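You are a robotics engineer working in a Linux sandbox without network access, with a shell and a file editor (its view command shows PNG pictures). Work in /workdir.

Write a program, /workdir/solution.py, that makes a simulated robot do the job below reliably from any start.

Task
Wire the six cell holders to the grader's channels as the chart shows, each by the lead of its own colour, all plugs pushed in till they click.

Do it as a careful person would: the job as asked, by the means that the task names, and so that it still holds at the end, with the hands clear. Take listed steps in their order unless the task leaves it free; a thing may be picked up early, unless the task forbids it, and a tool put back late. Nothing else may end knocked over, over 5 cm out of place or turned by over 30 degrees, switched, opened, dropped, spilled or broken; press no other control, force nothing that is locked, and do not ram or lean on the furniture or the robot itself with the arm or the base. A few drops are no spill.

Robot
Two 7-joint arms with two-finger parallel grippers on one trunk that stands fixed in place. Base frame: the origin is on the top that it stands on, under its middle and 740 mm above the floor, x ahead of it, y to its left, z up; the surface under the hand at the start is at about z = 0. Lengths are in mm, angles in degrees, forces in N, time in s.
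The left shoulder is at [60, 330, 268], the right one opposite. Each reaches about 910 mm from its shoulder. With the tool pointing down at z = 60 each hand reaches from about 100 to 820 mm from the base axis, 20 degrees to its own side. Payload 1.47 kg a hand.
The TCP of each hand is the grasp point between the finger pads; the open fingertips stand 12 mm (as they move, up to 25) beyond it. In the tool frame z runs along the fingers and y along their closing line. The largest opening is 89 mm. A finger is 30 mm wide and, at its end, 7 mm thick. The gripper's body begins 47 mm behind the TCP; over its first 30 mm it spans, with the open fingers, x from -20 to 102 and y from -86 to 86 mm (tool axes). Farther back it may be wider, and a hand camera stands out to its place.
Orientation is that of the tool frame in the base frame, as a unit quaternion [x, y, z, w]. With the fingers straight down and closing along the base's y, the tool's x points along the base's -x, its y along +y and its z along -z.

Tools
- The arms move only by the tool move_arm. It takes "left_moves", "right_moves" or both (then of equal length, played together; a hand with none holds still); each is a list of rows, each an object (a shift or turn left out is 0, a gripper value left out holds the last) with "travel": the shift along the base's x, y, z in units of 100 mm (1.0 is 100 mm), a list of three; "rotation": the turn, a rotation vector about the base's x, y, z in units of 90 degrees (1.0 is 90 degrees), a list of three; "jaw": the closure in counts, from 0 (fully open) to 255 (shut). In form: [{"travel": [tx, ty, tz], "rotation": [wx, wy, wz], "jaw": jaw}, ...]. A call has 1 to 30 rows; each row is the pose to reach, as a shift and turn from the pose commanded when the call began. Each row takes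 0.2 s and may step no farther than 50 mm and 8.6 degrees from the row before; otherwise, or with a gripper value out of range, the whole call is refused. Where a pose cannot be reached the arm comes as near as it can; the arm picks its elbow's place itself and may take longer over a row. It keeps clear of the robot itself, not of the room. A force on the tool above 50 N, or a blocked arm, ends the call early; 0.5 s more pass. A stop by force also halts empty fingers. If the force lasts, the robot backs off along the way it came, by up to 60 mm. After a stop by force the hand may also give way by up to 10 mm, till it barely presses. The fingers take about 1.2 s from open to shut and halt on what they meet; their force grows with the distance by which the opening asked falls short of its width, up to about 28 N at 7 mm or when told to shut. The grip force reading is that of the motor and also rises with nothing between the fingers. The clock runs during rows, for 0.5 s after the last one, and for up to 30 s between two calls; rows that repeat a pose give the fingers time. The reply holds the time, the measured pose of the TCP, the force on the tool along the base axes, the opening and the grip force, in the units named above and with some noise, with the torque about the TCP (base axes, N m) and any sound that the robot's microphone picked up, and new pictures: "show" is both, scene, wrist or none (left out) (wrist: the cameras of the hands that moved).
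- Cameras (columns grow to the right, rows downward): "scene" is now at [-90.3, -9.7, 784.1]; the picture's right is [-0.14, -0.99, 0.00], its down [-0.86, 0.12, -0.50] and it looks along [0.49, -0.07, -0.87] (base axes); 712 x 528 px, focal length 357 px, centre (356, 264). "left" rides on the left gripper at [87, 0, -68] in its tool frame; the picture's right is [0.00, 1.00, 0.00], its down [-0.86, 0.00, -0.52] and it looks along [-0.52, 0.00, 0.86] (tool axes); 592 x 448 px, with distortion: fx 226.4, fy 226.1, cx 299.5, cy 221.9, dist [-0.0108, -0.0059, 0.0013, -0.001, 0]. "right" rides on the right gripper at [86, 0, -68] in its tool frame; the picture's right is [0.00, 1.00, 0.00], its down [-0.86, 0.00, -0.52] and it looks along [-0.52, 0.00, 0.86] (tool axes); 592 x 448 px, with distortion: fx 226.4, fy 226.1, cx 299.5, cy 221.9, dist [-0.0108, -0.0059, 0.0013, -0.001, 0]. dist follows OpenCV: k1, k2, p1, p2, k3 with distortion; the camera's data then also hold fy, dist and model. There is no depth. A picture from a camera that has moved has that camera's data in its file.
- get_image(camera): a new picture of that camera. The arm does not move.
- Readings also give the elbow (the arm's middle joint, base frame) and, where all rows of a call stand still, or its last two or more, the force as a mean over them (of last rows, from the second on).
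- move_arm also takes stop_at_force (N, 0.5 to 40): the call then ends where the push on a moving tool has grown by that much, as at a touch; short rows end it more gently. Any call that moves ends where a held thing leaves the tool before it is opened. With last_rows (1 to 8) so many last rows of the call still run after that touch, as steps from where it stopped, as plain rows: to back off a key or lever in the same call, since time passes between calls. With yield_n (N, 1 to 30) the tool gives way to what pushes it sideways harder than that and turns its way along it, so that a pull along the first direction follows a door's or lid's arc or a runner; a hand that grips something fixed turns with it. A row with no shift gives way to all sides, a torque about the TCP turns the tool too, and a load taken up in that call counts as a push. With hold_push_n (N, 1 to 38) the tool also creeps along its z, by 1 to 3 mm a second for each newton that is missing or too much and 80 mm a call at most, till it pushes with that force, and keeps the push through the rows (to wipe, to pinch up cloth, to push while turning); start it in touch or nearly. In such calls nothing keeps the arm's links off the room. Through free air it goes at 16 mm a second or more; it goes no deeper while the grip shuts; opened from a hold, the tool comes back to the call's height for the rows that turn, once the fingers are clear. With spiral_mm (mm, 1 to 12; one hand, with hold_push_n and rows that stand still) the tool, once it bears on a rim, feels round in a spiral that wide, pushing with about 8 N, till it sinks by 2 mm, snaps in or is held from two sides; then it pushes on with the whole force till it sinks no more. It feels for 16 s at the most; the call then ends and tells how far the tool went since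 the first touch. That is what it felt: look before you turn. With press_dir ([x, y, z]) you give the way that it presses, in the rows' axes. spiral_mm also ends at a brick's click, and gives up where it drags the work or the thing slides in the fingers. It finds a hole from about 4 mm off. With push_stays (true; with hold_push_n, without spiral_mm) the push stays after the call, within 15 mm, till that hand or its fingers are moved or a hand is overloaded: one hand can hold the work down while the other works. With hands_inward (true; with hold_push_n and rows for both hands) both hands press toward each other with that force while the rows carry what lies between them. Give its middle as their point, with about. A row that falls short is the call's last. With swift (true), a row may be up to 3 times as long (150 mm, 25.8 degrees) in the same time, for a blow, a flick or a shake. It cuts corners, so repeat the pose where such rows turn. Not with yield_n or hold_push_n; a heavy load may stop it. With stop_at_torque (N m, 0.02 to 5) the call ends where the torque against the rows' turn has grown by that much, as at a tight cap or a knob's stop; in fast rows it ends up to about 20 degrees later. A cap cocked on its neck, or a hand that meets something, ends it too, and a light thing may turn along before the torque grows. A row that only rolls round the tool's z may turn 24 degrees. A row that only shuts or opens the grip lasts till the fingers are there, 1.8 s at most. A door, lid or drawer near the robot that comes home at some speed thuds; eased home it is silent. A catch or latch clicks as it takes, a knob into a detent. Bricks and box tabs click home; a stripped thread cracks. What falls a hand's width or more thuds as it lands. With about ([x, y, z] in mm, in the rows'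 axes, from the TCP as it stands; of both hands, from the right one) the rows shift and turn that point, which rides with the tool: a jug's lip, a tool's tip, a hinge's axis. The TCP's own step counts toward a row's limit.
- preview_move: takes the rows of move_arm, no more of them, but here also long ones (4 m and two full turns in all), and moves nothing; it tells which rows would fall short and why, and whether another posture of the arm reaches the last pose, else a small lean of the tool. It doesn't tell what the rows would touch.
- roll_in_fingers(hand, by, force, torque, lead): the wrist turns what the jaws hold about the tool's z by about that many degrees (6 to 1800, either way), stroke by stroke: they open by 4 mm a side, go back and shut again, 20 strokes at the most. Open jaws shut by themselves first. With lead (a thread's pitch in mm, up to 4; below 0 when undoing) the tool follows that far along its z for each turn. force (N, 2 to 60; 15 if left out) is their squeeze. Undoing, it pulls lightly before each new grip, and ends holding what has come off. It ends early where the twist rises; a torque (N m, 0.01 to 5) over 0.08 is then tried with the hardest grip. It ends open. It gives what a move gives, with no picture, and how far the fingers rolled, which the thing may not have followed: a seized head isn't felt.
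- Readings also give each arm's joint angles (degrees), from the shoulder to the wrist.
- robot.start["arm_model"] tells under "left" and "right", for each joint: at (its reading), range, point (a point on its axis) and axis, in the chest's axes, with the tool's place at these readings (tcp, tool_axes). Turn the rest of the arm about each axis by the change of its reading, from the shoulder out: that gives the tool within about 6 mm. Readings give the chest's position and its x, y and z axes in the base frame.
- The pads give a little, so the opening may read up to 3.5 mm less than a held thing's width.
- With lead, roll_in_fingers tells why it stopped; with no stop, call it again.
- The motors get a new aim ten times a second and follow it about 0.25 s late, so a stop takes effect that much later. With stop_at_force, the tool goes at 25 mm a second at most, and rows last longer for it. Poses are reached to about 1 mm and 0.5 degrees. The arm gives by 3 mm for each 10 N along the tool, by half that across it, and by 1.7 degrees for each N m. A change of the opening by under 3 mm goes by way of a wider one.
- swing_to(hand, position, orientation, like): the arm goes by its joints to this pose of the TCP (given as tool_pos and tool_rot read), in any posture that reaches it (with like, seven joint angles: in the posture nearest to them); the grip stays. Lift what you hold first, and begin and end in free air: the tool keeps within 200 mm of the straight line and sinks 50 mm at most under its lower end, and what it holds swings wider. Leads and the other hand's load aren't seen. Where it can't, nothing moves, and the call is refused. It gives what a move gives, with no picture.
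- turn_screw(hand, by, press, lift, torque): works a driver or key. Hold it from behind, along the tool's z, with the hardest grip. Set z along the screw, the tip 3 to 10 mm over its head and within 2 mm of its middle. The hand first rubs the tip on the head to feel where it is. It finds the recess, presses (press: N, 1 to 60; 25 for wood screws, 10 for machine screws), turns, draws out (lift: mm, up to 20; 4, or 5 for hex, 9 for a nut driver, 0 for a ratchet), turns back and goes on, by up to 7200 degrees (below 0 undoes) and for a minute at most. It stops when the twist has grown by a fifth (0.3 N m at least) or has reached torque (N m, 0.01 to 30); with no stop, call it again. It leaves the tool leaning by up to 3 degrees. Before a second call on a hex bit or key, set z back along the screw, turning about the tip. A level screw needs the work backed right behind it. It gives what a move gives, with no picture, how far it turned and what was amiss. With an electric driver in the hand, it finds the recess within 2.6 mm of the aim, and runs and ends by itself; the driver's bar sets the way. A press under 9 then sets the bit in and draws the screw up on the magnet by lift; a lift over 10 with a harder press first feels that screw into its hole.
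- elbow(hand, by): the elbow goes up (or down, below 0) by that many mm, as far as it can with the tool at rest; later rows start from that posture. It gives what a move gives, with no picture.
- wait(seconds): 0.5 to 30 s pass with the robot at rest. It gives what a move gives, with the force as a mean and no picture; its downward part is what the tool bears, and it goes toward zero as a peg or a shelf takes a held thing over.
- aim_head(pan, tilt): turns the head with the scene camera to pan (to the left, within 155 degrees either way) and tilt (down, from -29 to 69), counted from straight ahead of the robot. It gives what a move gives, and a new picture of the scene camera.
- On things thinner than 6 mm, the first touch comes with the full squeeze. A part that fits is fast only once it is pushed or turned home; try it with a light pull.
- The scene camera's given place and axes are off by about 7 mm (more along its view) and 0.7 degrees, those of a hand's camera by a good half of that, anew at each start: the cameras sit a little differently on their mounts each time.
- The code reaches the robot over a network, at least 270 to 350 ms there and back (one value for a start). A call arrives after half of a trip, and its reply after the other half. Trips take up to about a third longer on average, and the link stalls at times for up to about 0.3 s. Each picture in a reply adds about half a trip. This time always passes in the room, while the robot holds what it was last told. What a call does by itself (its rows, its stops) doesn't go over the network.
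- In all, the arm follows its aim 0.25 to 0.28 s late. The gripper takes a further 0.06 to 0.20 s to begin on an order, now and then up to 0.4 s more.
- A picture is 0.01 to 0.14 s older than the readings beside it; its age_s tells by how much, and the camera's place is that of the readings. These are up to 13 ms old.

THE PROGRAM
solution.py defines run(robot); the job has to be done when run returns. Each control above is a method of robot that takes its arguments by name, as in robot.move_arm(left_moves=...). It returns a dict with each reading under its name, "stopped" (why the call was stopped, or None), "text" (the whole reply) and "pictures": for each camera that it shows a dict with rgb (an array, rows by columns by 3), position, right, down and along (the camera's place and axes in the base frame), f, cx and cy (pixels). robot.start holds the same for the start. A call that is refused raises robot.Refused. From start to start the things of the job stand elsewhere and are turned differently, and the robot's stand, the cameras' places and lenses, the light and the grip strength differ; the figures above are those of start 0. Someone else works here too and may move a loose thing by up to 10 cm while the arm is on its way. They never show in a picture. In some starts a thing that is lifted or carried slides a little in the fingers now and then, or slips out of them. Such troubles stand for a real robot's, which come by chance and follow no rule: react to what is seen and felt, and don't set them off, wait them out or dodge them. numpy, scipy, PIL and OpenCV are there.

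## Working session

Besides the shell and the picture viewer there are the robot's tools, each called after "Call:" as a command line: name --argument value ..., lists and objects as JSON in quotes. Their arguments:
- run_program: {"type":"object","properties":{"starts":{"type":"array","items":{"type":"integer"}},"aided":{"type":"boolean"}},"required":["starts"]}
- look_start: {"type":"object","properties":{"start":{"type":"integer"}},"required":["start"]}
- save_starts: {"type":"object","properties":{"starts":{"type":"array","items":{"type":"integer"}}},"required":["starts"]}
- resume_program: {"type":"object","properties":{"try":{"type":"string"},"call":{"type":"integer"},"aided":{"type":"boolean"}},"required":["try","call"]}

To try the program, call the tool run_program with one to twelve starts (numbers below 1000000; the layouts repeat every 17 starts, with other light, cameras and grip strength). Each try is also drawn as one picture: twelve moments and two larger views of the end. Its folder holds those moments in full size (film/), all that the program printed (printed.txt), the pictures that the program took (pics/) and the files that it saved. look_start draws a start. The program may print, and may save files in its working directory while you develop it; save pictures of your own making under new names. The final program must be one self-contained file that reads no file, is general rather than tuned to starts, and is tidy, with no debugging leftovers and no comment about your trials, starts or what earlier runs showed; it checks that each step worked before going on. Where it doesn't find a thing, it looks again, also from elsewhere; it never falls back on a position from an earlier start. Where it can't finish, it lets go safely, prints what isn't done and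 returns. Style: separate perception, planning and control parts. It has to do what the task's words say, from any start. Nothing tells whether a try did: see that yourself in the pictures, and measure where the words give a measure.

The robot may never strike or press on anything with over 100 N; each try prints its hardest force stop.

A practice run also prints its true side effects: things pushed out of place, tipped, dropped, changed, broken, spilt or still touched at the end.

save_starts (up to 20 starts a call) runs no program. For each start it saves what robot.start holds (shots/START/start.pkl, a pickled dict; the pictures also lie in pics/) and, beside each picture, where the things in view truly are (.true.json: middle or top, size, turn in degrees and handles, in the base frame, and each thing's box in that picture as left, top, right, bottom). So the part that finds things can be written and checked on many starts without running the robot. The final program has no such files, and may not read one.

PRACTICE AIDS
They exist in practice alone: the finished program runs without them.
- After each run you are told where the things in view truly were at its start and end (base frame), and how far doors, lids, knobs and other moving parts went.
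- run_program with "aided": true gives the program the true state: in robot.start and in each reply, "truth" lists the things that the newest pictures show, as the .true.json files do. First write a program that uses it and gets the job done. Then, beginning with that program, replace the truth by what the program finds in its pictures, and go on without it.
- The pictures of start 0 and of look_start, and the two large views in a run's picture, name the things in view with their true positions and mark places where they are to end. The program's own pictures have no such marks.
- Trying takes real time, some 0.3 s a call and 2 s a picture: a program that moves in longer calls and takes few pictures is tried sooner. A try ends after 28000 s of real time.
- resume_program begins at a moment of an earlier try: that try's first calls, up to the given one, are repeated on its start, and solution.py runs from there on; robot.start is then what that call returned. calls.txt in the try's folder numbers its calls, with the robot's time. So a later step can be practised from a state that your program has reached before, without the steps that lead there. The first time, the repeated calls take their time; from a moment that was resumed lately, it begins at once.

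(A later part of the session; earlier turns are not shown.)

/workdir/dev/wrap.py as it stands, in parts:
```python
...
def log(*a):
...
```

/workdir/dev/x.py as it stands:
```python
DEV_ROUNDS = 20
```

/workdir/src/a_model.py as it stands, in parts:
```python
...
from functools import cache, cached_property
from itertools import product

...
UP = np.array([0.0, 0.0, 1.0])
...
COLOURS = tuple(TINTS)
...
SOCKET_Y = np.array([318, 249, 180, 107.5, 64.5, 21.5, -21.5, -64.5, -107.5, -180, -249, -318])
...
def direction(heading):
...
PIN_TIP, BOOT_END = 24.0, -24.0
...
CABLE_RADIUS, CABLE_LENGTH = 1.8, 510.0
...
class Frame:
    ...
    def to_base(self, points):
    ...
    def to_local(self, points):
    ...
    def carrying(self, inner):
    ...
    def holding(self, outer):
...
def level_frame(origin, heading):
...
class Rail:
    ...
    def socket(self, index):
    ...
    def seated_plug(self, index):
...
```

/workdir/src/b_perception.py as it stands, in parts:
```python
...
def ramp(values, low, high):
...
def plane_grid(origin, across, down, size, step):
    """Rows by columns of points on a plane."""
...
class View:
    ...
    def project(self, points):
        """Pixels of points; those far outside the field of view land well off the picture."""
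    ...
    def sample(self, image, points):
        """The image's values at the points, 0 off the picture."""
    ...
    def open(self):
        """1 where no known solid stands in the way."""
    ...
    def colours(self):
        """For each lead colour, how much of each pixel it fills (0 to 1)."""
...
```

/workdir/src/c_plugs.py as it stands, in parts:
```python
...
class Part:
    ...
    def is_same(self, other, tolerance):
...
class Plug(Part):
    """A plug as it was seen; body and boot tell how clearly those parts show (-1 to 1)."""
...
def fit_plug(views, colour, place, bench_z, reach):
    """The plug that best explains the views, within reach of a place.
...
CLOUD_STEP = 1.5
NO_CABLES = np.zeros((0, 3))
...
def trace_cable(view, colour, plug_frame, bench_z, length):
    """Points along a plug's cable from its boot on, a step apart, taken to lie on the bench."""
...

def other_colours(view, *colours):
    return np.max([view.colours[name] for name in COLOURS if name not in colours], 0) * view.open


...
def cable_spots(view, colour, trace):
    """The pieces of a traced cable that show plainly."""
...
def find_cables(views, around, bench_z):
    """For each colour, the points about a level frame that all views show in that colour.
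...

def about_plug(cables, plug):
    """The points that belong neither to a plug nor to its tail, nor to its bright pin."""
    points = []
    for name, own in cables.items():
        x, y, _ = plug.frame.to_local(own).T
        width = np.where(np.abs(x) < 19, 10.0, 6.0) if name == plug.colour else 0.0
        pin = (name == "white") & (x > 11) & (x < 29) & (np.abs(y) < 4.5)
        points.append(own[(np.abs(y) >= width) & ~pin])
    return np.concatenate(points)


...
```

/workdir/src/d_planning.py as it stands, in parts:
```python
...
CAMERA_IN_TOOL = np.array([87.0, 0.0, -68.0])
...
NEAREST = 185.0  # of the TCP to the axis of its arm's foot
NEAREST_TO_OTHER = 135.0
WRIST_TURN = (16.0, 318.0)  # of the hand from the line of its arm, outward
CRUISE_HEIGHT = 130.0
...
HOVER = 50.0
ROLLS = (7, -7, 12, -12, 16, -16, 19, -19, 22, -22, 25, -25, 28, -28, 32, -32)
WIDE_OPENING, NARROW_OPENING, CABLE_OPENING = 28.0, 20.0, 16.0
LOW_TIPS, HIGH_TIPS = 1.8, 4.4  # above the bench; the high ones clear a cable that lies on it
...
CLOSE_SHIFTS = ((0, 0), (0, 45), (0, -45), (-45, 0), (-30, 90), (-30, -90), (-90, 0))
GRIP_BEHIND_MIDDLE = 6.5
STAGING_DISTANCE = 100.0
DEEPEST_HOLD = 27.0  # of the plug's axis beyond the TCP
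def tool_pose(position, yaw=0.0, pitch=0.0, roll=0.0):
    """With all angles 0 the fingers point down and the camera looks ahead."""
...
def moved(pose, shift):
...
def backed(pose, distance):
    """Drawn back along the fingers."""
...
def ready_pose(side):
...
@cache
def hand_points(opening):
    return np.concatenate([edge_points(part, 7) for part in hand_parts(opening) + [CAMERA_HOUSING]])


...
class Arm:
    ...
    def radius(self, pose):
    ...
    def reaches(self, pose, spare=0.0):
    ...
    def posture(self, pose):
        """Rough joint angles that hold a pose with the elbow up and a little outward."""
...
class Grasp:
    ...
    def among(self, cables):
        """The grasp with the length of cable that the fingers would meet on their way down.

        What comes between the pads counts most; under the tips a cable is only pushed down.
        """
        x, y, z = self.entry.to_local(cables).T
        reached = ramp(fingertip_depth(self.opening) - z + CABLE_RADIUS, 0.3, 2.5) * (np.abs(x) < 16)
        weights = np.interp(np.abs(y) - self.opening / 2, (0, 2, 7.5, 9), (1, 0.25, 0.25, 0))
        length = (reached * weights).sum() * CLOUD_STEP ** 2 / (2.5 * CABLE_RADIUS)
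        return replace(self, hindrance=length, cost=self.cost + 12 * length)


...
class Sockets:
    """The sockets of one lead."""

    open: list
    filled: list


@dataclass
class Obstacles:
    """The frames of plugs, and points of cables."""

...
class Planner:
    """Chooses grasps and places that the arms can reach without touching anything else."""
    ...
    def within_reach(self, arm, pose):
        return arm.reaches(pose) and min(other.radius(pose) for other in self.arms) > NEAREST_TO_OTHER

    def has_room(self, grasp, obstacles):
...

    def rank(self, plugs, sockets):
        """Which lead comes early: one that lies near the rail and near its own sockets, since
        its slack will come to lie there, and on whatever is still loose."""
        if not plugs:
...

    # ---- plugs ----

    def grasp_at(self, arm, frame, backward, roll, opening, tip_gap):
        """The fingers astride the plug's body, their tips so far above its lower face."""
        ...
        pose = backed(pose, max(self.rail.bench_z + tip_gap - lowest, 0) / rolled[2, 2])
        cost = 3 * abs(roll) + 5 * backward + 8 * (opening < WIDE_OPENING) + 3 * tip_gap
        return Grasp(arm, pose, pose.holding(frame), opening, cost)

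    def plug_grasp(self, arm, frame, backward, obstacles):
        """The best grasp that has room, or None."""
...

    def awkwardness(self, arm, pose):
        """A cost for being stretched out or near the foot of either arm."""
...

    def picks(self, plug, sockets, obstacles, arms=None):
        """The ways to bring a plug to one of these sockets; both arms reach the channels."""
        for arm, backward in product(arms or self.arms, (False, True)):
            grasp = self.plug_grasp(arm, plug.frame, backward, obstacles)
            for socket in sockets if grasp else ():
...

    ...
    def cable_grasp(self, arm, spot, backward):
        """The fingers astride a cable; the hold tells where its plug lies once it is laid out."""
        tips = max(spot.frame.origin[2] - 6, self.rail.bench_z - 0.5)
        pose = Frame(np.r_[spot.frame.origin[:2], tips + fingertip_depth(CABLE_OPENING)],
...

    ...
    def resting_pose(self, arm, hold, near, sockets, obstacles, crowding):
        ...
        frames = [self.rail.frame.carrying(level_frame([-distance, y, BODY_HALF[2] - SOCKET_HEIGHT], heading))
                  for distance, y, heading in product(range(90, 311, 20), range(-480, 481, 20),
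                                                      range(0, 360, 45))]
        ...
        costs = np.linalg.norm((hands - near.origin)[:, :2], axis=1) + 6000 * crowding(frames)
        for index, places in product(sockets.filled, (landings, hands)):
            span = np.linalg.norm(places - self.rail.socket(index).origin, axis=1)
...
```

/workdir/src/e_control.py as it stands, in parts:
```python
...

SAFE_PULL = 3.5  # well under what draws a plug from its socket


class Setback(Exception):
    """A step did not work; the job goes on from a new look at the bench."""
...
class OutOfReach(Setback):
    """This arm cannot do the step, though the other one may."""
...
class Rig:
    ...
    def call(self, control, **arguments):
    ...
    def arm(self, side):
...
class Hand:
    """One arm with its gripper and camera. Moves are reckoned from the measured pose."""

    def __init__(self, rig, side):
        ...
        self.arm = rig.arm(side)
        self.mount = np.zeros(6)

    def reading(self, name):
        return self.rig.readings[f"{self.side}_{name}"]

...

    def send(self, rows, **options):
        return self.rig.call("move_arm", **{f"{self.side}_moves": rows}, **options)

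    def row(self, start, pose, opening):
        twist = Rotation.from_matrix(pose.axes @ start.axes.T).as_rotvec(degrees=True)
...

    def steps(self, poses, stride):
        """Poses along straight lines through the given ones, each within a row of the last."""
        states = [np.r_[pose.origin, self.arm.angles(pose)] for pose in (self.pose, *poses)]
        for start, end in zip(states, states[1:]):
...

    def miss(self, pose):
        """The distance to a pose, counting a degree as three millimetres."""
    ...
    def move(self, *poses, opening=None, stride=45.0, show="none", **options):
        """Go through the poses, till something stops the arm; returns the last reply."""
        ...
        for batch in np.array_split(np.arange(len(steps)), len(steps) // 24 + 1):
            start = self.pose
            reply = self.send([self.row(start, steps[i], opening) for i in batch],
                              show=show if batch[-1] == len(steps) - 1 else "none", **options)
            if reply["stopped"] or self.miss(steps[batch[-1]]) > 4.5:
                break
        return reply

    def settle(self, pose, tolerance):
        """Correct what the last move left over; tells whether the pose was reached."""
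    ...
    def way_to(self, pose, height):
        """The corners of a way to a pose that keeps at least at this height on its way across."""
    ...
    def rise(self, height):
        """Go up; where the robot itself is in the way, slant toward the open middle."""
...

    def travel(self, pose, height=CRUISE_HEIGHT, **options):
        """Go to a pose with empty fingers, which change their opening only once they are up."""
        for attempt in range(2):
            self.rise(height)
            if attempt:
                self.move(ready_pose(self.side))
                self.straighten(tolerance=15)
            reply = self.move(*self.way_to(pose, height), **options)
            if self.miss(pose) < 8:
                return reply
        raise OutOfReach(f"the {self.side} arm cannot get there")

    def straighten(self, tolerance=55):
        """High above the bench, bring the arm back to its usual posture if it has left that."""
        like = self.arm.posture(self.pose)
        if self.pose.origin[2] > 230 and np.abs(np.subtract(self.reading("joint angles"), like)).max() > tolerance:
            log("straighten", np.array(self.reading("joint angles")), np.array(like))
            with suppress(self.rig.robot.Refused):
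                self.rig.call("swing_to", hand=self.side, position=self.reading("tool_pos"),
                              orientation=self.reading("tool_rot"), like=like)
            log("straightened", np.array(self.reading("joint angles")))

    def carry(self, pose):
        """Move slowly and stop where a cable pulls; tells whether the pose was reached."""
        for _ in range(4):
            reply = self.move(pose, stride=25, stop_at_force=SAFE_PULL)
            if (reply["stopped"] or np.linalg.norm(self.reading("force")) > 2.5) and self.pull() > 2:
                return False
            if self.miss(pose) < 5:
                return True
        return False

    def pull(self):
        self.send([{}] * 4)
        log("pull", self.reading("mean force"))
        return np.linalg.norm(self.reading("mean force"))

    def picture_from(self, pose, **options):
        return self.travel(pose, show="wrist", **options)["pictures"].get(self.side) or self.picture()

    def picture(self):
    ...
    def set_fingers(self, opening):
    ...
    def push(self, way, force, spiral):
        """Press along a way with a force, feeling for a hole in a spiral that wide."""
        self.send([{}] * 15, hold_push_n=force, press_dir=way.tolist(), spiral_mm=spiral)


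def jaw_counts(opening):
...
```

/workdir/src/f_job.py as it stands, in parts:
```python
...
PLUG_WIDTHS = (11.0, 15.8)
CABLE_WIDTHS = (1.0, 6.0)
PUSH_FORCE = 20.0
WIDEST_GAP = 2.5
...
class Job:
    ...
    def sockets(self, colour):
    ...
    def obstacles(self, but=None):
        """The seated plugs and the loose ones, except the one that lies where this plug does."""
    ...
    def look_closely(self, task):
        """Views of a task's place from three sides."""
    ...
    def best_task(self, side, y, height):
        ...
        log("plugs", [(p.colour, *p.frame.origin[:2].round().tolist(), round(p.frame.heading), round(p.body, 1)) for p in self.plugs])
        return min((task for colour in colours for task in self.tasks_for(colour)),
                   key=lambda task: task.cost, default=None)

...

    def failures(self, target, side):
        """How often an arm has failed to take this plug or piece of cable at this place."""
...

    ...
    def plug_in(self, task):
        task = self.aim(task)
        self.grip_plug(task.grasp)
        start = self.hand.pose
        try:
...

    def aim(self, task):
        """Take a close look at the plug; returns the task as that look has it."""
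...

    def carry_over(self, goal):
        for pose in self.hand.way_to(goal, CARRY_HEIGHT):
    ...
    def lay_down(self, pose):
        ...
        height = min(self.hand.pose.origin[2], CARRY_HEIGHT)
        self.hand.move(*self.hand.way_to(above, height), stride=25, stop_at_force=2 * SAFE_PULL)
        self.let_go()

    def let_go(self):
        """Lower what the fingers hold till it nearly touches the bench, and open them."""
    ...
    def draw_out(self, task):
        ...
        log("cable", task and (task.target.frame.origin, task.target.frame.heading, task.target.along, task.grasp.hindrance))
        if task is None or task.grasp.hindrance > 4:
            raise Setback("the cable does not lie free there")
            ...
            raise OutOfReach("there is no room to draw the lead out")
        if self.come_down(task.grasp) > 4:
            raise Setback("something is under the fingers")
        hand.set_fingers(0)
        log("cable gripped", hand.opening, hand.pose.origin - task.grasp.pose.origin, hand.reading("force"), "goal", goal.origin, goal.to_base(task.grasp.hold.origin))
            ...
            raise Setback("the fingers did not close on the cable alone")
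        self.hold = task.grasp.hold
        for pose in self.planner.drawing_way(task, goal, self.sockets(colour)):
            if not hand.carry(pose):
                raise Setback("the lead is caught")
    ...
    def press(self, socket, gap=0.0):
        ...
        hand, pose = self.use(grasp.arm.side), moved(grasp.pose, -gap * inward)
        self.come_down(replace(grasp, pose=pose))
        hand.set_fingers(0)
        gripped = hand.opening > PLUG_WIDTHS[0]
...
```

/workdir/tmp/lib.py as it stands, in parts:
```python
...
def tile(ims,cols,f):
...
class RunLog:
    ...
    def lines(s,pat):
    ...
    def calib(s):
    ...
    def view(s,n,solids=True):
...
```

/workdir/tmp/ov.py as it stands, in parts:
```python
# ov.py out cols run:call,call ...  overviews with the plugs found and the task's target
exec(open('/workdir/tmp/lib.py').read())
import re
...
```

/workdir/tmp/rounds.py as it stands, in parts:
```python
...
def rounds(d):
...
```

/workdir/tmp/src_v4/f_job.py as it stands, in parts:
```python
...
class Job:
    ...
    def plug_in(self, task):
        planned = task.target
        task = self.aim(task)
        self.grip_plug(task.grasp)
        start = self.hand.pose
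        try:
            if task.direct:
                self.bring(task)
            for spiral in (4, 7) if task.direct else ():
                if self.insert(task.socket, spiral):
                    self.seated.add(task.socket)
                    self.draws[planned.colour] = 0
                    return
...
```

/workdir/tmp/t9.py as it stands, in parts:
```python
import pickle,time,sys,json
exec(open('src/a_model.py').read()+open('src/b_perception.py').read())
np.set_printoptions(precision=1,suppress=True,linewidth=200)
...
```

```bash
cd /workdir && cp -r src tmp/src_v5 && python - <<'E'
import re
def sub(f,a,b,count=1):
    s=open(f).read(); assert a in s,(f,a); open(f,'w').write(s.replace(a,b,count))
P='src/d_planning.py'; C='src/e_control.py'; J='src/f_job.py'; A='src/a_model.py'; G='src/c_plugs.py'
sub(A,'from itertools import product','from itertools import combinations, permutations, product')
sub(P,'NEAREST_TO_OTHER = 135.0\n','NEAREST_TO_OTHER = 148.0\nNEAREST_CAMERA = 120.0\n')
sub(P,'ROLLS = (7, -7, 12, -12, 16, -16, 19, -19, 22, -22, 25, -25, 28, -28, 32, -32)','ROLLS = (7, -7, 12, -12, 16, -16, 19, -19, 22, -22, 25, -25)')
sub(P,'''        return arm.reaches(pose) and min(other.radius(pose) for other in self.arms) > NEAREST_TO_OTHER
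''','''        camera = Frame(pose.to_base(CAMERA_IN_TOOL), pose.axes)
        return arm.reaches(pose) and all(
            other.radius(pose) > NEAREST_TO_OTHER and other.radius(camera) > NEAREST_CAMERA
            for other in self.arms)
''')
s=open(P).read()
a=s.index('    def rank(self, plugs, sockets):'); b=s.index('    # ---- plugs ----')
s=s[:a]+'''    # ---- the order of the leads ----

    def harm(self, sockets, plug, its_sockets):
        """The extra steps that a loose plug is likely to need once a lead hangs between these
        sockets: that may come to lie on it, or around it and hold it back on a long way."""
        place = self.rail.frame.to_local(plug.frame.origin)
        depths = np.array([cv2.pointPolygonTest(loop, place[:2].tolist(), True)
                           for loop in loop_shapes(*sockets)])
        apart = abs(SOCKET_Y[list(sockets)].mean() - SOCKET_Y[list(its_sockets)].mean())
        covered = ramp(np.abs(depths), 35, 15) * (1 + ramp(-place[0], 110, 60))
        return np.mean(covered + (depths > 0) * apart / 450)

    def ranks(self, plugs, sockets):
        """For each lead, the extra steps that it would cost in all to do it first.

        sockets holds the pair of each lead that is still to be done.
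        """
        harms = {(first, later): sum(self.harm(sockets[first], plug, sockets[later])
                                     for plug in plugs if plug.colour == later)
                 for first, later in permutations(sockets, 2)}
        totals = {order: sum(harms[pair] for pair in combinations(order, 2))
                  for order in permutations(sockets)}
        return {colour: min(total for order, total in totals.items() if order[0] == colour)
                - min(totals.values()) for colour in sockets}

    def overhangs(self, socket, plug):
        """How much a plug in this socket and its tail would hang over a loose one (0 to 1)."""
        x, y, _ = self.rail.socket(socket).to_local(plug.frame.origin)
        return ramp(abs(y), 55, 25) * ramp(-x, 150, 80)

'''+s[b:]
open(P,'w').write(s)
sub(P,'''@cache
def hand_points(opening):''','''@cache
def loop_shapes(first, second):
    """Outlines that the slack of a lead between two sockets may take, in the rail's frame."""
    angles = np.linspace(0, np.pi, 25)
    share = angles / (2 * np.pi) + (1 - np.cos(angles)) / 4
    across = SOCKET_Y[first] + share * (SOCKET_Y[second] - SOCKET_Y[first])
    return [np.float32([[60, across[0]],
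                        *zip(-45 - depth * np.sin(angles), across + skew * np.sin(angles) ** 2),
                        [60, across[-1]]])
            for depth, skew in product((55, 85, 130, 185), (-35, 0, 35))]


@cache
def hand_points(opening):''')
sub(P,'cost = 3 * abs(roll) + 5 * backward','cost = 3 * abs(roll) + 0.15 * roll ** 2 + 5 * backward')
s=open(P).read()
a=s.index('    def plug_grasp(self'); b=s.index('    def awkwardness(')
s=s[:a]+'''    def plug_grasp(self, arm, frame, backward, obstacles, sweeps):
        """The best grasp that has room, or None. sweeps are the offsets to try, toward the pin."""
        openings = (WIDE_OPENING, NARROW_OPENING)
        low, high = ([self.grasp_at(arm, frame, backward, 0, opening, tip_gap) for opening in openings]
                     for tip_gap in (LOW_TIPS, HIGH_TIPS))
        if not self.within_reach(arm, low[0].pose):
            return None
        rolled = [self.grasp_at(arm, frame, backward, roll, NARROW_OPENING, LOW_TIPS * (abs(roll) < 10))
                  for roll in ROLLS]
        x, y, z = frame.to_local(obstacles.cables).T
        on_top = cable_length((np.abs(x) < PIN_TIP) & (np.abs(y) < 5) & (z > 1))
        plain = [replace(grasp, cost=grasp.cost + 9 * on_top) for grasp in low + high + rolled]
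        swept = [replace(grasp, sweep=offset * direction(frame.heading),
                         cost=grasp.cost + 25 + 25 * (offset > 0) + 0.3 * abs(offset))
                 for grasp, offset in product(high, sweeps)]
        grasps = sorted((grasp.among(obstacles.cables) for grasp in plain + swept),
                        key=lambda grasp: grasp.cost)
        return next((grasp for grasp in grasps
                     if grasp.hold.origin[2] < DEEPEST_HOLD and self.has_room(grasp, obstacles)), None)

    def sweep_end(self, grasp, obstacles):
        """How far on the fingers can slide past a swept grasp, to leave the cables well away."""
        way, end = -grasp.sweep / np.linalg.norm(grasp.sweep), grasp.pose
        for distance in range(10, 51, 10):
            pose = moved(grasp.pose, distance * way)
            if not self.has_room(replace(grasp, pose=pose, sweep=np.zeros(3)), obstacles):
                break
            end = pose
        return end

'''+s[b:]
open(P,'w').write(s)
sub(P,'''    def picks(self, plug, sockets, obstacles, arms=None):''','''    def picks(self, plug, sockets, obstacles, arms=None, sweeps=()):''')
sub(P,'self.plug_grasp(arm, plug.frame, backward, obstacles)','self.plug_grasp(arm, plug.frame, backward, obstacles, sweeps)')
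sub(P,'''        length = (reached * weights).sum() * CLOUD_STEP ** 2 / (2.5 * CABLE_RADIUS)
''','''        length = cable_length(reached * weights)
''')
sub(G,'''def about_plug(cables, plug):''','''def cable_length(weights):
    """The length of cable that points of a cloud stand for, each by its weight."""
    return np.sum(weights) * CLOUD_STEP ** 2 / (2.5 * CABLE_RADIUS)


def about_plug(cables, plug):''')
sub(P,'''GRIP_BEHIND_MIDDLE = 6.5''','''SWEEPS_FROM_PIN = tuple(range(5, 61, 5))
SWEEPS_FROM_TAIL = tuple(range(-10, -46, -5))
GRIP_BEHIND_MIDDLE = 6.5''')
sub(P,'self.rail.bench_z - 0.5)','self.rail.bench_z + 0.2)')
sub(P,'''        for index, places in product(sockets.filled, (landings, hands)):''','''        costs += 0.4 * np.linalg.norm(landings - self.rail.socket(sockets.open[0]).origin, axis=1)
        for index, places in product(sockets.filled, (landings, hands)):''')
sub(P,'range(-480, 481, 20)','range(-420, 421, 20)')
sub(G,'''def other_colours(view, *colours):''','''def trace_anywhere(view, rail, colour):
    """The plainest stretch of a lead's cable on the bench, or None if none shows."""
    step, far = 2.0, rail.frame.origin[0] - 20
    grid = plane_grid([far, 600, rail.bench_z + CABLE_RADIUS], [0, -1, 0], [-1, 0, 0], (1200, far - 40), step)
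    filled = view.sample(view.colours[colour] * view.open, grid)
    thin = cv2.GaussianBlur(filled, (0, 0), 1.0) - 1.5 * cv2.GaussianBlur(filled, (0, 0), 5.0)
    if thin.max() < 0.2:
        return None
    seed = grid[np.unravel_index(thin.argmax(), thin.shape)]
    ahead, behind = max(
        ([trace_cable(view, colour, level_frame(seed - BOOT_END * direction(way), way), rail.bench_z, 260)
          for way in (heading, heading + 180)] for heading in range(0, 180, 30)),
        key=lambda halves: sum(map(len, halves)))
    return np.r_[ahead[:0:-1], behind]


def other_colours(view, *colours):''')
E
cat > tmp/t.py <<'E'
exec(open('/workdir/tmp/lib.py').read())
for s in range(12):
    L=RunLog('runs/020_start%d'%s); L.calib()
    n,t=L.lines('plugs')[0]
    plugs=[Plug(c,level_frame([x,y,6.5],h)) for c,x,y,h,b in eval(t[6:])]
    pl=Planner(L.rail,[])
    socks=dict(white=(1,3),red=(0,4),yellow=(5,9),blue=(2,6),green=(7,10),purple=(8,11))
    order=[]; tot=0; first=None
    while socks:
        r=pl.ranks([p for p in plugs if p.colour in socks],socks)
        if first is None: first={k[:3]:round(v,1) for k,v in r.items()}
        c=min(r,key=r.get)
        hs={m[:3]:round(sum(pl.harm(socks[c],p,socks[m]) for p in plugs if p.colour==m),1) for m in socks if m!=c}
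        order.append(c[:3]+str({k:float(v) for k,v in hs.items() if v>0.25}).replace("'","").replace('{}','')); del socks[c]
    print(s,len(plugs),' '.join(order),'|',{k:float(v) for k,v in first.items()})
E
python tmp/t.py
```

```text
0 12 whi red{gre: 0.8} yel{pur: 0.3} gre pur blu | {'whi': 0.0, 'red': 0.0, 'yel': 2.9, 'blu': 3.6, 'gre': 4.2, 'pur': 3.6}
1 12 whi{gre: 1.3} gre{yel: 0.9, pur: 0.3} red blu yel pur | {'whi': 0.0, 'red': 0.8, 'yel': 2.9, 'blu': 4.1, 'gre': 0.0, 'pur': 3.5}
2 12 yel{whi: 1.7, pur: 0.5} pur gre red whi blu | {'whi': 0.9, 'red': 1.4, 'yel': 0.0, 'blu': 3.0, 'gre': 0.8, 'pur': 2.6}
3 12 whi red{gre: 0.3} yel{pur: 0.5} pur gre blu | {'whi': 0.0, 'red': 0.0, 'yel': 5.1, 'blu': 2.9, 'gre': 3.3, 'pur': 0.9}
4 12 whi{gre: 1.2} gre{yel: 1.1} red yel{pur: 0.4} blu pur | {'whi': 0.0, 'red': 0.8, 'yel': 2.5, 'blu': 3.5, 'gre': 0.5, 'pur': 4.5}
5 12 gre{yel: 0.8, pur: 0.6} whi red yel{pur: 0.4} blu pur | {'whi': 2.1, 'red': 0.8, 'yel': 3.6, 'blu': 4.3, 'gre': 0.0, 'pur': 1.4}
6 12 whi{gre: 0.8} red{gre: 1.9} yel pur gre blu | {'whi': 0.0, 'red': 0.0, 'yel': 1.6, 'blu': 3.3, 'gre': 2.6, 'pur': 0.4}
7 12 pur yel{whi: 1.4, red: 0.8} gre{whi: 1.8} whi red blu | {'whi': 0.5, 'red': 1.5, 'yel': 0.2, 'blu': 3.6, 'gre': 1.1, 'pur': 0.0}
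8 12 whi{gre: 1.9} red{gre: 1.8} pur yel{blu: 0.3} gre blu | {'whi': 0.0, 'red': 0.0, 'yel': 3.2, 'blu': 3.5, 'gre': 1.3, 'pur': 0.1}
9 12 pur gre{yel: 0.5} whi red yel blu | {'whi': 1.8, 'red': 1.4, 'yel': 1.3, 'blu': 5.4, 'gre': 0.8, 'pur': 0.0}
10 12 whi red{gre: 0.9} yel{pur: 0.6} pur gre blu | {'whi': 0.0, 'red': 0.0, 'yel': 2.2, 'blu': 3.4, 'gre': 1.7, 'pur': 2.8}
11 12 gre{yel: 1.0, pur: 0.5} whi red yel{pur: 0.6} blu pur | {'whi': 1.8, 'red': 1.5, 'yel': 3.9, 'blu': 2.8, 'gre': 0.0, 'pur': 2.5}
```

```bash
cd /workdir && python - <<'E'
def sub(f,a,b,count=1):
    s=open(f).read(); assert a in s,(f,a); open(f,'w').write(s.replace(a,b,count))
P='src/d_planning.py'; C='src/e_control.py'; J='src/f_job.py'
sub(P,'''        covered = ramp(np.abs(depths), 35, 15) * (1 + ramp(-place[0], 110, 60))
        return np.mean(covered + (depths > 0) * apart / 450)''','''        covered = ramp(np.abs(depths), 35, 15) * (0.7 + ramp(-place[0], 110, 60))
        return np.mean(covered + ramp(depths, -25, 0) * apart / 330)''')

# ---- control
sub(C,'''SAFE_PULL = 3.5  # well under what draws a plug from its socket
''','''LIGHT_PULL = 3.5
SAFE_PULL = 5.5  # under what draws a plug from its socket
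''')
sub(C,'''    """One arm with its gripper and camera. Moves are reckoned from the measured pose."""
''','''    """One arm with its gripper and camera."""
''')
sub(C,'''        self.mount = np.zeros(6)
''','''        self.mount = np.zeros(6)
        self.lag = np.zeros(6)  # of the measured state behind the commanded one
''')
s=open(C).read()
a=s.index('    def send(self, rows'); b=s.index('    def row(self')
s=s[:a]+'''    def state(self, pose):
        return np.r_[pose.origin, self.arm.angles(pose)]

    @property
    def commanded(self):
        state = self.state(self.pose) + self.lag
        return tool_pose(state[:3], *state[3:])

    def send(self, rows, goal=None, **options):
        """Play rows that end at a goal, or where they begin."""
        goal = goal or self.commanded
        reply = self.rig.call("move_arm", **{f"{self.side}_moves": rows}, **options)
        followed = not reply["stopped"] and self.miss(goal) < 6
        self.lag = 0.7 * followed * (self.state(goal) - self.state(self.pose))
        return reply

'''+s[b:]
s=s.replace('''        states = [np.r_[pose.origin, self.arm.angles(pose)] for pose in (self.pose, *poses)]''','''        states = [self.state(pose) for pose in (self.commanded, *poses)]''')
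s=s.replace('''            start = self.pose
            reply = self.send([self.row(start, steps[i], opening) for i in batch],
                              show=show if batch[-1] == len(steps) - 1 else "none", **options)
            if reply["stopped"] or self.miss(steps[batch[-1]]) > 4.5:
                break''','''            start, goal = self.commanded, steps[batch[-1]]
            reply = self.send([self.row(start, steps[i], opening) for i in batch], goal,
                              show=show if batch[-1] == len(steps) - 1 else "none", **options)
            if reply["stopped"] or self.miss(goal) > 6:
                break''')
a=s.index('    def travel(self'); b=s.index('    def pull(self')
s=s[:a]+'''    def travel(self, pose, height=CRUISE_HEIGHT, **options):
        """Go to a pose with empty fingers, which change their opening only once they are up."""
        for attempt in range(2):
            self.rise(height)
            if attempt:
                self.withdraw()
            reply = self.move(*self.way_to(pose, height), **options)
            if self.miss(pose) < 8:
                return reply
        raise OutOfReach(f"the {self.side} arm cannot get there")

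    def withdraw(self):
        """Go to the ready pose. A shoulder may overhang the hand; then first get level away."""
        ready = ready_pose(self.side)
        for shift in ((0, 0, 0), (45, 0, 0), (30, -30, -10), (0, 45, -10)):
            if self.miss(ready) > 8 and (self.pose.origin[0] < 300 or not any(shift)):
                inward = [1, -np.sign(self.pose.origin[1]), 1]
                self.move(moved(self.pose, np.multiply(shift, inward)))
                self.move(ready)
        self.swing_to(ready)

    def straighten(self):
        """High above the bench, bring the arm back to its usual posture if it has left that."""
        strayed = np.subtract(self.reading("joint angles"), self.arm.posture(self.pose))
        if self.pose.origin[2] > 230 and np.abs(strayed).max() > 55:
            self.swing_to(self.pose)

    def swing_to(self, pose):
        log("swing", self.pose.origin, np.array(self.reading("joint angles")))
        with suppress(self.rig.robot.Refused):
            self.rig.call("swing_to", hand=self.side, position=pose.origin.tolist(),
                          orientation=Rotation.from_matrix(pose.axes).as_quat().tolist(),
                          like=[float(angle) for angle in self.arm.posture(pose)])
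        self.lag = np.zeros(6)

    def carry(self, pose):
        """Move slowly, and only creep while a cable pulls; tells whether the pose was reached."""
        pull = 0.0
        for _ in range(8):
            if pull < 1.5:
                reply = self.move(pose, stride=25, stop_at_force=LIGHT_PULL)
            else:
                start, rest = self.state(self.pose), self.state(pose) - self.state(self.pose)
                state = start + rest * min(40 / self.miss(pose), 1)
                reply = self.move(tool_pose(state[:3], *state[3:]), stride=2,
                                  stop_at_force=max(SAFE_PULL - pull, 2))
            strained = reply["stopped"] or pull >= 1.5 or np.linalg.norm(self.reading("force")) > 2.5
            pull = self.pull() if strained else 0.0
            if pull > SAFE_PULL - 1.5:
                return False
            if self.miss(pose) < 5:
                return True
        return False

'''+s[b:]
open(C,'w').write(s)
sub(C,'''spiral_mm=spiral)
''','''spiral_mm=spiral)
        self.lag = np.zeros(6)
''')

# ---- job
s=open(J).read()
a=s.index('        return min((task for colour in colours for task'); b=s.index('    def failures(')
s=s[:a]+'''        ranks = self.planner.ranks(self.plugs, {colour: self.sockets(colour).both for colour in colours})
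        log("ranks", {k: round(float(v), 1) for k, v in ranks.items()})
        tasks = [replace(task, cost=task.cost + STEP_COST * ranks[colour] - self.priority(colour))
                 for colour in colours for task in (*self.picks_of(colour), *self.draws_of(colour))]
        return min(tasks, key=lambda task: task.cost, default=None)

    def priority(self, colour):
        """A lead that has been begun comes first."""
        return STEP_COST * (5 * bool(self.sockets(colour).filled) + bool(self.draws[colour]))

    def plugs_of(self, colour):
        return [plug for plug in self.plugs if plug.colour == colour]

    def picks_of(self, colour):
        plugs = self.plugs_of(colour)
        for plug in plugs:
            for pick in self.planner.picks(plug, self.sockets(colour).open, self.obstacles(but=plug)):
                twin = sum(self.planner.overhangs(pick.socket, other) for other in plugs if other is not plug)
                risk = 0.4 * (1 - plug.body) + 0.6 * twin + 1.2 * self.failures(plug, pick.grasp.arm.side)
                yield replace(pick, cost=pick.cost + STEP_COST * risk)

    def draws_of(self, colour):
        view, draws = self.overview, self.draws[colour]
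        for trace, arm in product(self.traces(colour), self.planner.arms):
            pieces = [(replace(spot, clutter=spot.clutter + self.failures(spot, arm.side)), NO_CABLES)
                      for spot in cable_spots(view, colour, trace)]
            draw = self.planner.draw(pieces, DRAW_LENGTHS[draws % len(DRAW_LENGTHS)], self.obstacles(), [arm])
            if draw:
                yield replace(draw, cost=0.6 * draw.cost + STEP_COST * (1 + 0.3 * draws))

    def traces(self, colour):
        """A lead's cable from each loose end on, as far as it can be followed."""
        view, bench_z, filled = self.overview, self.rail.bench_z, self.sockets(colour).filled
        if self.plugs_of(colour):
            return [trace_cable(view, colour, plug.frame, bench_z, 280) for plug in self.plugs_of(colour)]
        if filled:
            whole = trace_cable(view, colour, self.rail.seated_plug(filled[0]), bench_z, CABLE_LENGTH)
            if len(whole) > 50:
                return [whole[:30:-1]]
        if not self.vain_searches:
            return []
        return [trace for trace in [trace_anywhere(view, self.rail, colour)] if trace is not None]

'''+s[b:]
s=s.replace('''PUSH_FORCE = 20.0''','''STEP_COST = 260.0  # of one more step, in the planner's costs
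DRAW_LENGTHS = (80, 130, 200, 250)
PUSH_FORCE = 20.0''')
s=s.replace('''        task = self.aim(task)
        self.grip_plug(task.grasp)
''','''        planned = task.target
        task, obstacles = self.aim(task, SWEEPS_FROM_TAIL + SWEEPS_FROM_PIN)
        if task.grasp.sweep.any() and task.grasp.hindrance < 12:
            self.come_down(task.grasp.entry, task.grasp.opening)
            self.slide(self.planner.sweep_end(task.grasp, obstacles))
            task, _ = self.aim(task, SWEEPS_FROM_PIN)
        patience = 8 * self.failures(planned, self.hand.side) + 4 * self.draws[planned.colour]
        if task.grasp.hindrance > 8 + patience:
            raise Setback("cables lie about the plug")
        self.grip_plug(task.grasp)
''')
a=s.index('    def aim(self'); b=s.index('    def carry_over(')
s=s[:a]+'''    def aim(self, task, sweeps):
        """Take a close look at the plug; returns the task and the obstacles as that look has them."""
        hand, planned, bench_z = self.hand, task.target, self.rail.bench_z
        views = self.look_closely(task)
        plug = fit_plug(views, planned.colour, planned.frame.origin, bench_z, 18)
        log("close look", plug.frame.origin, plug.frame.heading, "dip", plug.frame.dip, plug.body, plug.boot)
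        if not plug.clear:
            raise Setback("the plug is no longer there")
        cables = find_cables(views, level_frame(plug.frame.origin, plug.frame.heading), bench_z)
        self.plugs = [other for other in self.plugs if not planned.is_same(other, 11)] + [plug]
        obstacles = replace(self.obstacles(but=plug), cables=about_plug(cables, plug))
        task = min(self.planner.picks(plug, [task.socket], obstacles, [hand.arm], sweeps), default=None,
                   key=lambda pick: pick.cost + hand.miss(pick.grasp.pose) / 30)
        if task is None:
            raise OutOfReach("the plug has no room")
        log("grasp", hand.arm.angles(task.grasp.pose), "opening", task.grasp.opening, "z", task.grasp.pose.origin[2], "sweep", task.grasp.sweep @ plug.frame.axes[:, 0], "hindrance", task.grasp.hindrance, "direct", task.direct)
        return task, obstacles

    def come_down(self, pose, opening):
        """Lower the open fingers to a pose, the last bit gently."""
        hand, above = self.hand, backed(pose, 16)
        hand.travel(backed(pose, HOVER), height=120, opening=opening)
        hand.move(above, stride=20, stop_at_force=2 * SAFE_PULL)
        if not hand.settle(above, 1.0):
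            raise OutOfReach("the grasp is out of reach")
        hand.move(backed(pose, 4), backed(pose, 3), backed(pose, 2), backed(pose, 1), pose,
                  stride=4.5, stop_at_force=6)
        log("down", pose.to_local(hand.pose.origin), hand.reading("force"))
        if hand.pose.to_local(pose.origin)[2] > 3.2:
            raise Setback("something is under the fingers")

    def slide(self, pose):
        """Slide the lowered fingers to a pose; tells whether they got there."""
        for _ in range(2):
            if self.hand.miss(pose) > 4:
                self.hand.move(pose, stride=6, stop_at_force=SAFE_PULL)
        log("slid", pose.to_local(self.hand.pose.origin), self.hand.reading("force"))
        return self.hand.miss(pose) < 4

    def grip_plug(self, grasp):
        hand = self.hand
        self.come_down(grasp.entry, grasp.opening)
        if grasp.sweep.any() and not self.slide(grasp.pose):
            raise Setback("the cables do not give way")
        hold = hand.pose.holding(grasp.pose.carrying(grasp.hold))
        hand.set_fingers(0)
        log("gripped", hand.opening, hand.pose.origin - grasp.pose.origin, hold.origin)
        if not PLUG_WIDTHS[0] < hand.opening < PLUG_WIDTHS[1]:
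            raise Setback("the fingers did not close on the plug alone")
        self.hold = Frame(hold.origin * [1, 0, 1], grasp.hold.axes)
        hand.move(moved(hand.pose, 5 * UP), stride=3)

'''+s[b:]
s=s.replace("stride=25, stop_at_force=2 * SAFE_PULL)\n        self.let_go()","stride=25, stop_at_force=SAFE_PULL)\n        self.let_go()")
s=s.replace("task.grasp.hindrance > 4:","task.grasp.hindrance > 3 * self.draws[colour] + 2:")
s=s.replace('''        if self.come_down(task.grasp) > 4:
            raise Setback("something is under the fingers")
''','''        self.come_down(task.grasp.pose, task.grasp.opening)
''')
s=s.replace('''        self.hold = task.grasp.hold
        for pose in''','''        self.hold = task.grasp.hold
        hand.move(moved(hand.pose, 5 * UP), stride=3)
        for pose in''')
s=s.replace("        self.come_down(replace(grasp, pose=pose))\n","        self.come_down(pose, grasp.opening)\n")
open(J,'w').write(s)
sub(P,'''    open: list
    filled: list
''','''    open: list
    filled: list

    @property
    def both(self):
        return tuple(sorted(self.open + self.filled))
''')
E
python tmp/t.py; cat tmp/dry.py tmp/rounds.py
```

```text
0 12 whi red{gre: 0.9} yel{pur: 0.3} gre pur blu | {'whi': 0.0, 'red': 0.0, 'yel': 3.0, 'blu': 3.6, 'gre': 4.2, 'pur': 3.8}
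1 12 gre{whi: 1.5, yel: 1.0, pur: 0.3} whi red blu yel pur | {'whi': 0.0, 'red': 1.1, 'yel': 3.3, 'blu': 4.0, 'gre': 0.0, 'pur': 3.3}
2 12 yel{whi: 1.7, pur: 0.5} pur gre red whi blu | {'whi': 0.9, 'red': 1.7, 'yel': 0.0, 'blu': 3.0, 'gre': 0.6, 'pur': 2.4}
3 12 whi red{gre: 0.3} yel{pur: 0.4} pur gre blu | {'whi': 0.0, 'red': 0.0, 'yel': 5.0, 'blu': 3.0, 'gre': 2.9, 'pur': 0.8}
4 12 whi{gre: 1.4} gre{yel: 1.1} red yel{pur: 0.3} blu pur | {'whi': 0.0, 'red': 1.0, 'yel': 2.7, 'blu': 3.4, 'gre': 0.6, 'pur': 4.5}
5 12 gre{yel: 0.8, pur: 0.5} whi red yel{pur: 0.4} blu pur | {'whi': 2.3, 'red': 1.2, 'yel': 3.7, 'blu': 4.3, 'gre': 0.0, 'pur': 1.4}
6 12 whi{gre: 0.8} red{gre: 2.0} yel pur gre blu | {'whi': 0.0, 'red': 0.0, 'yel': 1.6, 'blu': 3.3, 'gre': 2.2, 'pur': 0.3}
7 12 pur yel{whi: 1.5, red: 0.8} gre{whi: 1.8} whi red blu | {'whi': 0.7, 'red': 2.0, 'yel': 0.1, 'blu': 3.6, 'gre': 0.6, 'pur': 0.0}
8 12 pur gre{whi: 1.7, yel: 2.9} whi red blu yel | {'whi': 0.0, 'red': 0.0, 'yel': 2.7, 'blu': 3.5, 'gre': 0.2, 'pur': 0.0}
9 12 pur gre{yel: 0.4} whi red yel blu | {'whi': 1.9, 'red': 1.8, 'yel': 1.2, 'blu': 5.4, 'gre': 0.6, 'pur': 0.0}
10 12 whi red{gre: 1.0} yel{pur: 0.5} pur gre blu | {'whi': 0.0, 'red': 0.0, 'yel': 2.3, 'blu': 3.3, 'gre': 1.3, 'pur': 2.6}
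11 12 gre{yel: 1.0, pur: 0.4} whi red yel{pur: 0.5} blu pur | {'whi': 2.0, 'red': 1.9, 'yel': 4.4, 'blu': 2.7, 'gre': 0.0, 'pur': 2.3}
# kinematic dry run with stubbed perception: catches coding errors only
import sys; sys.path.insert(0,'tmp')
import lib
from lib import *
import random
L=RunLog('runs/011_start0'); L.calib()
PIC=L.pic(144)[1]
class Refused(Exception): pass
class Fake:
    Refused=Refused
    def __init__(s,seed):
        s.start=L.start; s.st={k:v for k,v in L.start.items()}; s.rng=random.Random(seed); s.n=0; s.cable=False
    def rep(s,side=None,show='none',**k):
        r=dict(s.st); r.update(stopped=None,heard=None,pictures={side:PIC} if show!='none' else {}); r.update(k); s.n+=1; return r
    def swing_to(s,**k): json.dumps(k); return s.rep()
    def get_image(s,camera): return s.rep()
    def aim_head(s,pan,tilt): return s.rep('scene','scene')
    def move_arm(s,show='none',**k):
        side='left' if 'left_moves' in k else 'right'; rows=k[side+'_moves']; assert 1<=len(rows)<=30
        json.dumps(k)
        pt,pr=np.zeros(3),Rotation.identity()
        for r in rows:
            t=np.array(r.get('travel',[0,0,0]))*100; R=Rotation.from_rotvec(np.array(r.get('rotation',[0,0,0]))*90,degrees=True)
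            if np.linalg.norm(t-pt)>50 or np.degrees((R*pr.inv()).magnitude())>8.6: raise AssertionError('step %s %s'%(t-pt,np.degrees((R*pr.inv()).magnitude())))
            pt,pr=t,R
            if 'jaw' in r:
                w=89*(1-r['jaw']/255)
                s.st[side+'_width']=w if w>1 else (3.0 if s.cable else 13.0)
        p=np.array(s.st[side+'_tool_pos'])+pt; extra={}
        if 'hold_push_n' in k:
            p=p+14*np.array(k['press_dir']); extra['heard']='a snap' if s.rng.random()<.8 else None
        s.st[side+'_tool_pos']=p.tolist(); s.st[side+'_tool_rot']=(pr*Rotation.from_quat(s.st[side+'_tool_rot'])).as_quat().tolist()
        s.st[side+'_mean force']=[0,0,3 if s.rng.random()<.5 else 0]
        if k.get('stop_at_force')==3.5 and s.rng.random()<.06: extra['stopped']='force'
        if s.rng.random()<.003: extra['heard']='a pop'
        return s.rep(side,show,**extra)
v=L.view(144)[1]; plugs=[]
first=[n for n,l in L.lines('plugs')][0]
lib.find_rail=lambda v:L.rail; lib.read_chart=lambda v,r:['white','red','yellow','blue','green','purple']
lib.snap_rail=lambda v,r:r; lib.calibrate=lambda s,r:(r,L.mounts,{'left':20,'right':20})
allp=find_plugs(L.view(first)[1],L.rail,COLOURS)
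lib.find_plugs=lambda v,r,c:[replace(p) for p in allp if p.colour in c]
lib.fit_plug=lambda v,c,p,b,r:min((q for q in allp if q.colour==c),key=lambda q:np.linalg.norm(q.frame.origin-p)); lib.find_held_plug=lambda v,e:(0.,2.)
def fc(v,around,b):
    g=plane_grid([40,1.5,0],[0,-1,0],[-1,0,0],(3,80),1.5).reshape(-1,3)
    own=around.to_base(g)*[1,1,0]+[0,0,b+1.8]
    cr=around.carrying(level_frame([random.uniform(-20,60),0,0],random.uniform(0,180))).to_base(g)*[1,1,0]+[0,0,b+14]
    d={c:np.zeros((0,3)) for c in COLOURS}; d[JOB[0].cur]=own; d['red' if JOB[0].cur!='red' else 'blue']=cr
    return d
lib.find_cables=fc
ol=Job.look_closely
def lc(s,t): s.cur=t.target.colour; return ol(s,t)
Job.look_closely=lc
lib.socket_gap=lambda v,r,i,c:(0.5 if random.random()<.9 else 3.) if i in JOB[0].seated else None
JOB=[None]
oi=Job.__init__
def init(s,r): oi(s,r); JOB[0]=s
Job.__init__=init
od=Job.draw_out
def dr(s,t):
    s.rig.robot.cable=True
    try: od(s,t); print('drew')
    finally: s.rig.robot.cable=False
Job.draw_out=dr
for seed in range(int(sys.argv[1])):
    r=Fake(seed); random.seed(seed); lib.run(r); print(r.n,'calls')

# one line per round
import re,sys,glob
def rounds(d):
    out=[];cur=None
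    for l in open(d+'/log.txt'):
        m=re.match(r'\[(\d+)\] (.*)',l)
        if not m: continue
        n,t=m.group(1),re.sub(r' +',' ',m.group(2).replace('np.float64','')).replace('[ ','[')
        r=lambda x:'%d'%round(float(x))
        if t.startswith('task'):
            m=re.match(r'task (\w+) (\w+) \[(\S+) (\S+) .*?\] (\S+) (\w+) \[.*?\] (\S+) (\S+)',t)
            cur=['%s %s %s(%s,%s,%s) %s>%s'%(n,m[1][0],m[2][:3],r(m[3]),r(m[4]),r(m[5]),m[6][0],r(m[7]))]; out.append(cur)
        elif cur is None: continue
        elif t.startswith('close look'):
            m=re.match(r'close look \[\S+ \S+ (\S+) ?\] \S+ dip (\S+) (\S+) (\S+)',t); cur.append('@%s'%n+(' dip%s'%r(m[2]) if abs(float(m[2]))>1 else '')+(' z%s'%r(m[1]) if float(m[1])>9 else '')+(' b%s/%s'%(m[3],m[4]) if float(m[3])<.8 else ''))
        elif t.startswith('grasp'):
            m=re.match(r'grasp \[\S+ \S+ (\S+) ?\] opening (\S+) z \S+ sweep (\S+) hindrance (\S+) direct (\S+)',t)
            cur.append(' '.join(x for x in ['roll%s'%r(m[1]) if abs(float(m[1]))>1 else '','sw%s'%r(m[3]) if float(m[3]) else '','h%s'%r(m[4]) if float(m[4])>.5 else '','' if m[5]=='True' else 'INDIRECT'] if x))
        elif t.startswith('gripped'): cur.append('g'+t.split()[1])
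        elif t.startswith('held'):
            m=re.match(r'held (\S+) (\(.*?\)|None)',t); cur.append(m[2].replace(' ',''))
        elif t.startswith('pushed'): cur.append('OK' if 'snap' in t else 'NOCLICK'+t[6:t.index(']')+1])
        elif t.startswith('SETBACK'): cur.append('!!'+t[8:])
        elif t.startswith('cable gripped'): cur.append('g'+t.split()[2])
        elif t.startswith('cable'): cur.append('@%s '%n+('None' if 'None' in t else 'h'+r(t.rstrip(')').split(',')[-1])))
        elif t.startswith('pull'): cur.append('pull'+r(sum(float(x)**2 for x in re.findall(r'-?[\d.]+',t))**.5))
        elif t.startswith('HEARD'): cur.append('<%s>'%t[6:30])
        elif t.startswith('STOPPED'): cur.append('*' if 'changed' in t else '<<%s>>'%t[8:90])
        elif t.startswith('gap'):
            p=t.split()
            if abs(float(p[2]))>1.6 or min(map(float,p[4:6]))<.6: cur.append('gap%s:%s/%s/%s'%(p[1],p[2],p[4],p[5]))
        elif t.startswith(('lay aside','sits','pressed','END','tuck','shift','note')): cur.append(t[:50])
    return [' '.join(x for x in c if x) for c in out]
if __name__=='__main__':
  for a in sys.argv[1:]:
    for d in sorted(glob.glob('/workdir/runs/%s*'%a) if '_' not in a else ['/workdir/runs/'+a],key=lambda d:int(d.split('start')[1])):
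        print('==',d[14:])
        for l in rounds(d):
            if '-a' in sys.argv or not re.fullmatch(r'\d+ P \S+ \S+ @\d+( roll-?\d+)?( \*)? g1[234]\.\d \(-?[0-3]\.\d+,-?\d\.0\) OK',l): print(' ',l)
```

```bash
cd /workdir && python - <<'E'
def sub(f,a,b,count=1):
    s=open(f).read(); assert a in s,(f,a); open(f,'w').write(s.replace(a,b,count))
sub('src/f_job.py','planned.frame.origin, bench_z, 18)','planned.frame.origin, bench_z, 22)')
sub('tmp/rounds.py',"        elif t.startswith('gripped')","""        elif t.startswith(('slid','down')):
            v=[float(x) for x in re.findall(r'-?[\\d.]+',t)[:3]]
            if t[0]=='s' or max(map(abs,v))>1.6: cur.append('%s[%s]'%(t[:4],','.join(map(r,v))))
        elif t.startswith('swing'): cur.append('swing')
        elif t.startswith('gripped')""")
sub('tmp/rounds.py',"if float(m[3]) else ''","if abs(float(m[3]))>1 else ''")
sub('tmp/dry.py',"[0,0,3 if s.rng.random()<.5 else 0]","[0,0,s.rng.choice([0,2,3,5])]")
E
time python tmp/dry.py 2 2>&1 | tail -20
cat > tmp/t.py <<'E'
exec(open('/workdir/tmp/lib.py').read())
ims=[]
for s,n in ((0,364),(7,358),(4,334)):
    L=RunLog('runs/020_start%d'%s); L.calib()
    side,v=L.view(n); im=v.rgb.copy()
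    for c in COLOURS:
        t=time.time(); tr=trace_anywhere(v,L.rail,c); print(s,c,None if tr is None else len(tr),round(time.time()-t,1))
        if tr is not None: cv2.polylines(im,[v.project(tr).round().astype(np.int32)],False,(0,0,0),1)
    ims.append(im[::-1,::-1][100:].copy())
tile(ims,3,'tmp/a.png')
E
python tmp/t.py
```

```text
drew
drew
All six leads are plugged in as the chart shows.
680 calls
All six leads are plugged in as the chart shows.
481 calls
0 red 131 1.3
0 yellow 111 1.0
0 green 43 0.8
0 blue 129 1.0
0 purple 131 0.7
0 white 85 0.8
7 red 70 0.8
7 yellow 61 0.6
7 green 69 0.6
7 blue 92 1.0
7 purple 72 0.6
7 white 72 0.6
4 red 131 0.8
4 yellow 85 1.0
4 green 131 1.0
4 blue 127 1.0
4 purple 124 1.1
4 white 3 0.1
real	0m41.954s
user	0m37.689s
sys	0m1.676s
```

View /workdir/tmp/a.png

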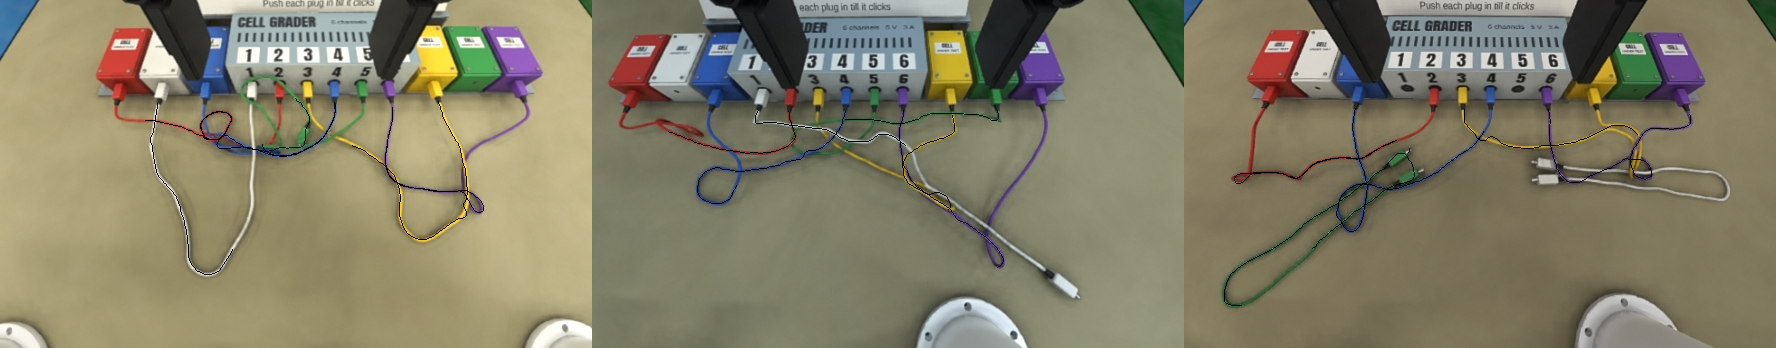

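```bash
cd /workdir && python - <<'E'
G='src/c_plugs.py'; s=open(G).read()
a=s.index('def trace_anywhere('); b=s.index('def other_colours(')
s=s[:a]+'''def trace_anywhere(view, rail, colour):
    """Some plain stretches of a lead's cable on the bench."""
    step, far = 2.0, rail.frame.origin[0] - 20
    grid = plane_grid([far, 600, rail.bench_z + CABLE_RADIUS], [0, -1, 0], [-1, 0, 0], (1200, far - 40), step)
    filled = view.sample(view.colours[colour] * view.open, grid)
    thin = cv2.GaussianBlur(filled, (0, 0), 1.0) - 1.5 * cv2.GaussianBlur(filled, (0, 0), 5.0)
    traces = []
    while thin.max() > 0.2 and len(traces) < 4:
        seed = grid[np.unravel_index(thin.argmax(), thin.shape)]
        ahead, behind = max(
            ([trace_cable(view, colour, level_frame(seed - BOOT_END * direction(way), way), rail.bench_z, 160)
              for way in (heading, heading + 180)] for heading in range(0, 180, 30)),
            key=lambda halves: sum(map(len, halves)))
        traces.append(np.r_[ahead[:0:-1], behind])
        thin[np.linalg.norm(grid - seed, axis=2) < 100] = 0
    return traces


'''+s[b:]
open(G,'w').write(s)
J='src/f_job.py'; s=open(J).read()
s=s.replace('''        if not self.vain_searches:
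            return []
        return [trace for trace in [trace_anywhere(view, self.rail, colour)] if trace is not None]
''','''        return trace_anywhere(view, self.rail, colour) if self.vain_searches else []
''')
open(J,'w').write(s)
E
python tmp/dry.py 1 2>&1 | tail -3; echo "DEV_ROUNDS = 28" > dev/x.py; dev/build.sh dev/x.py
```

```text
drew
All six leads are plugged in as the chart shows.
680 calls
1983 solution.py
```

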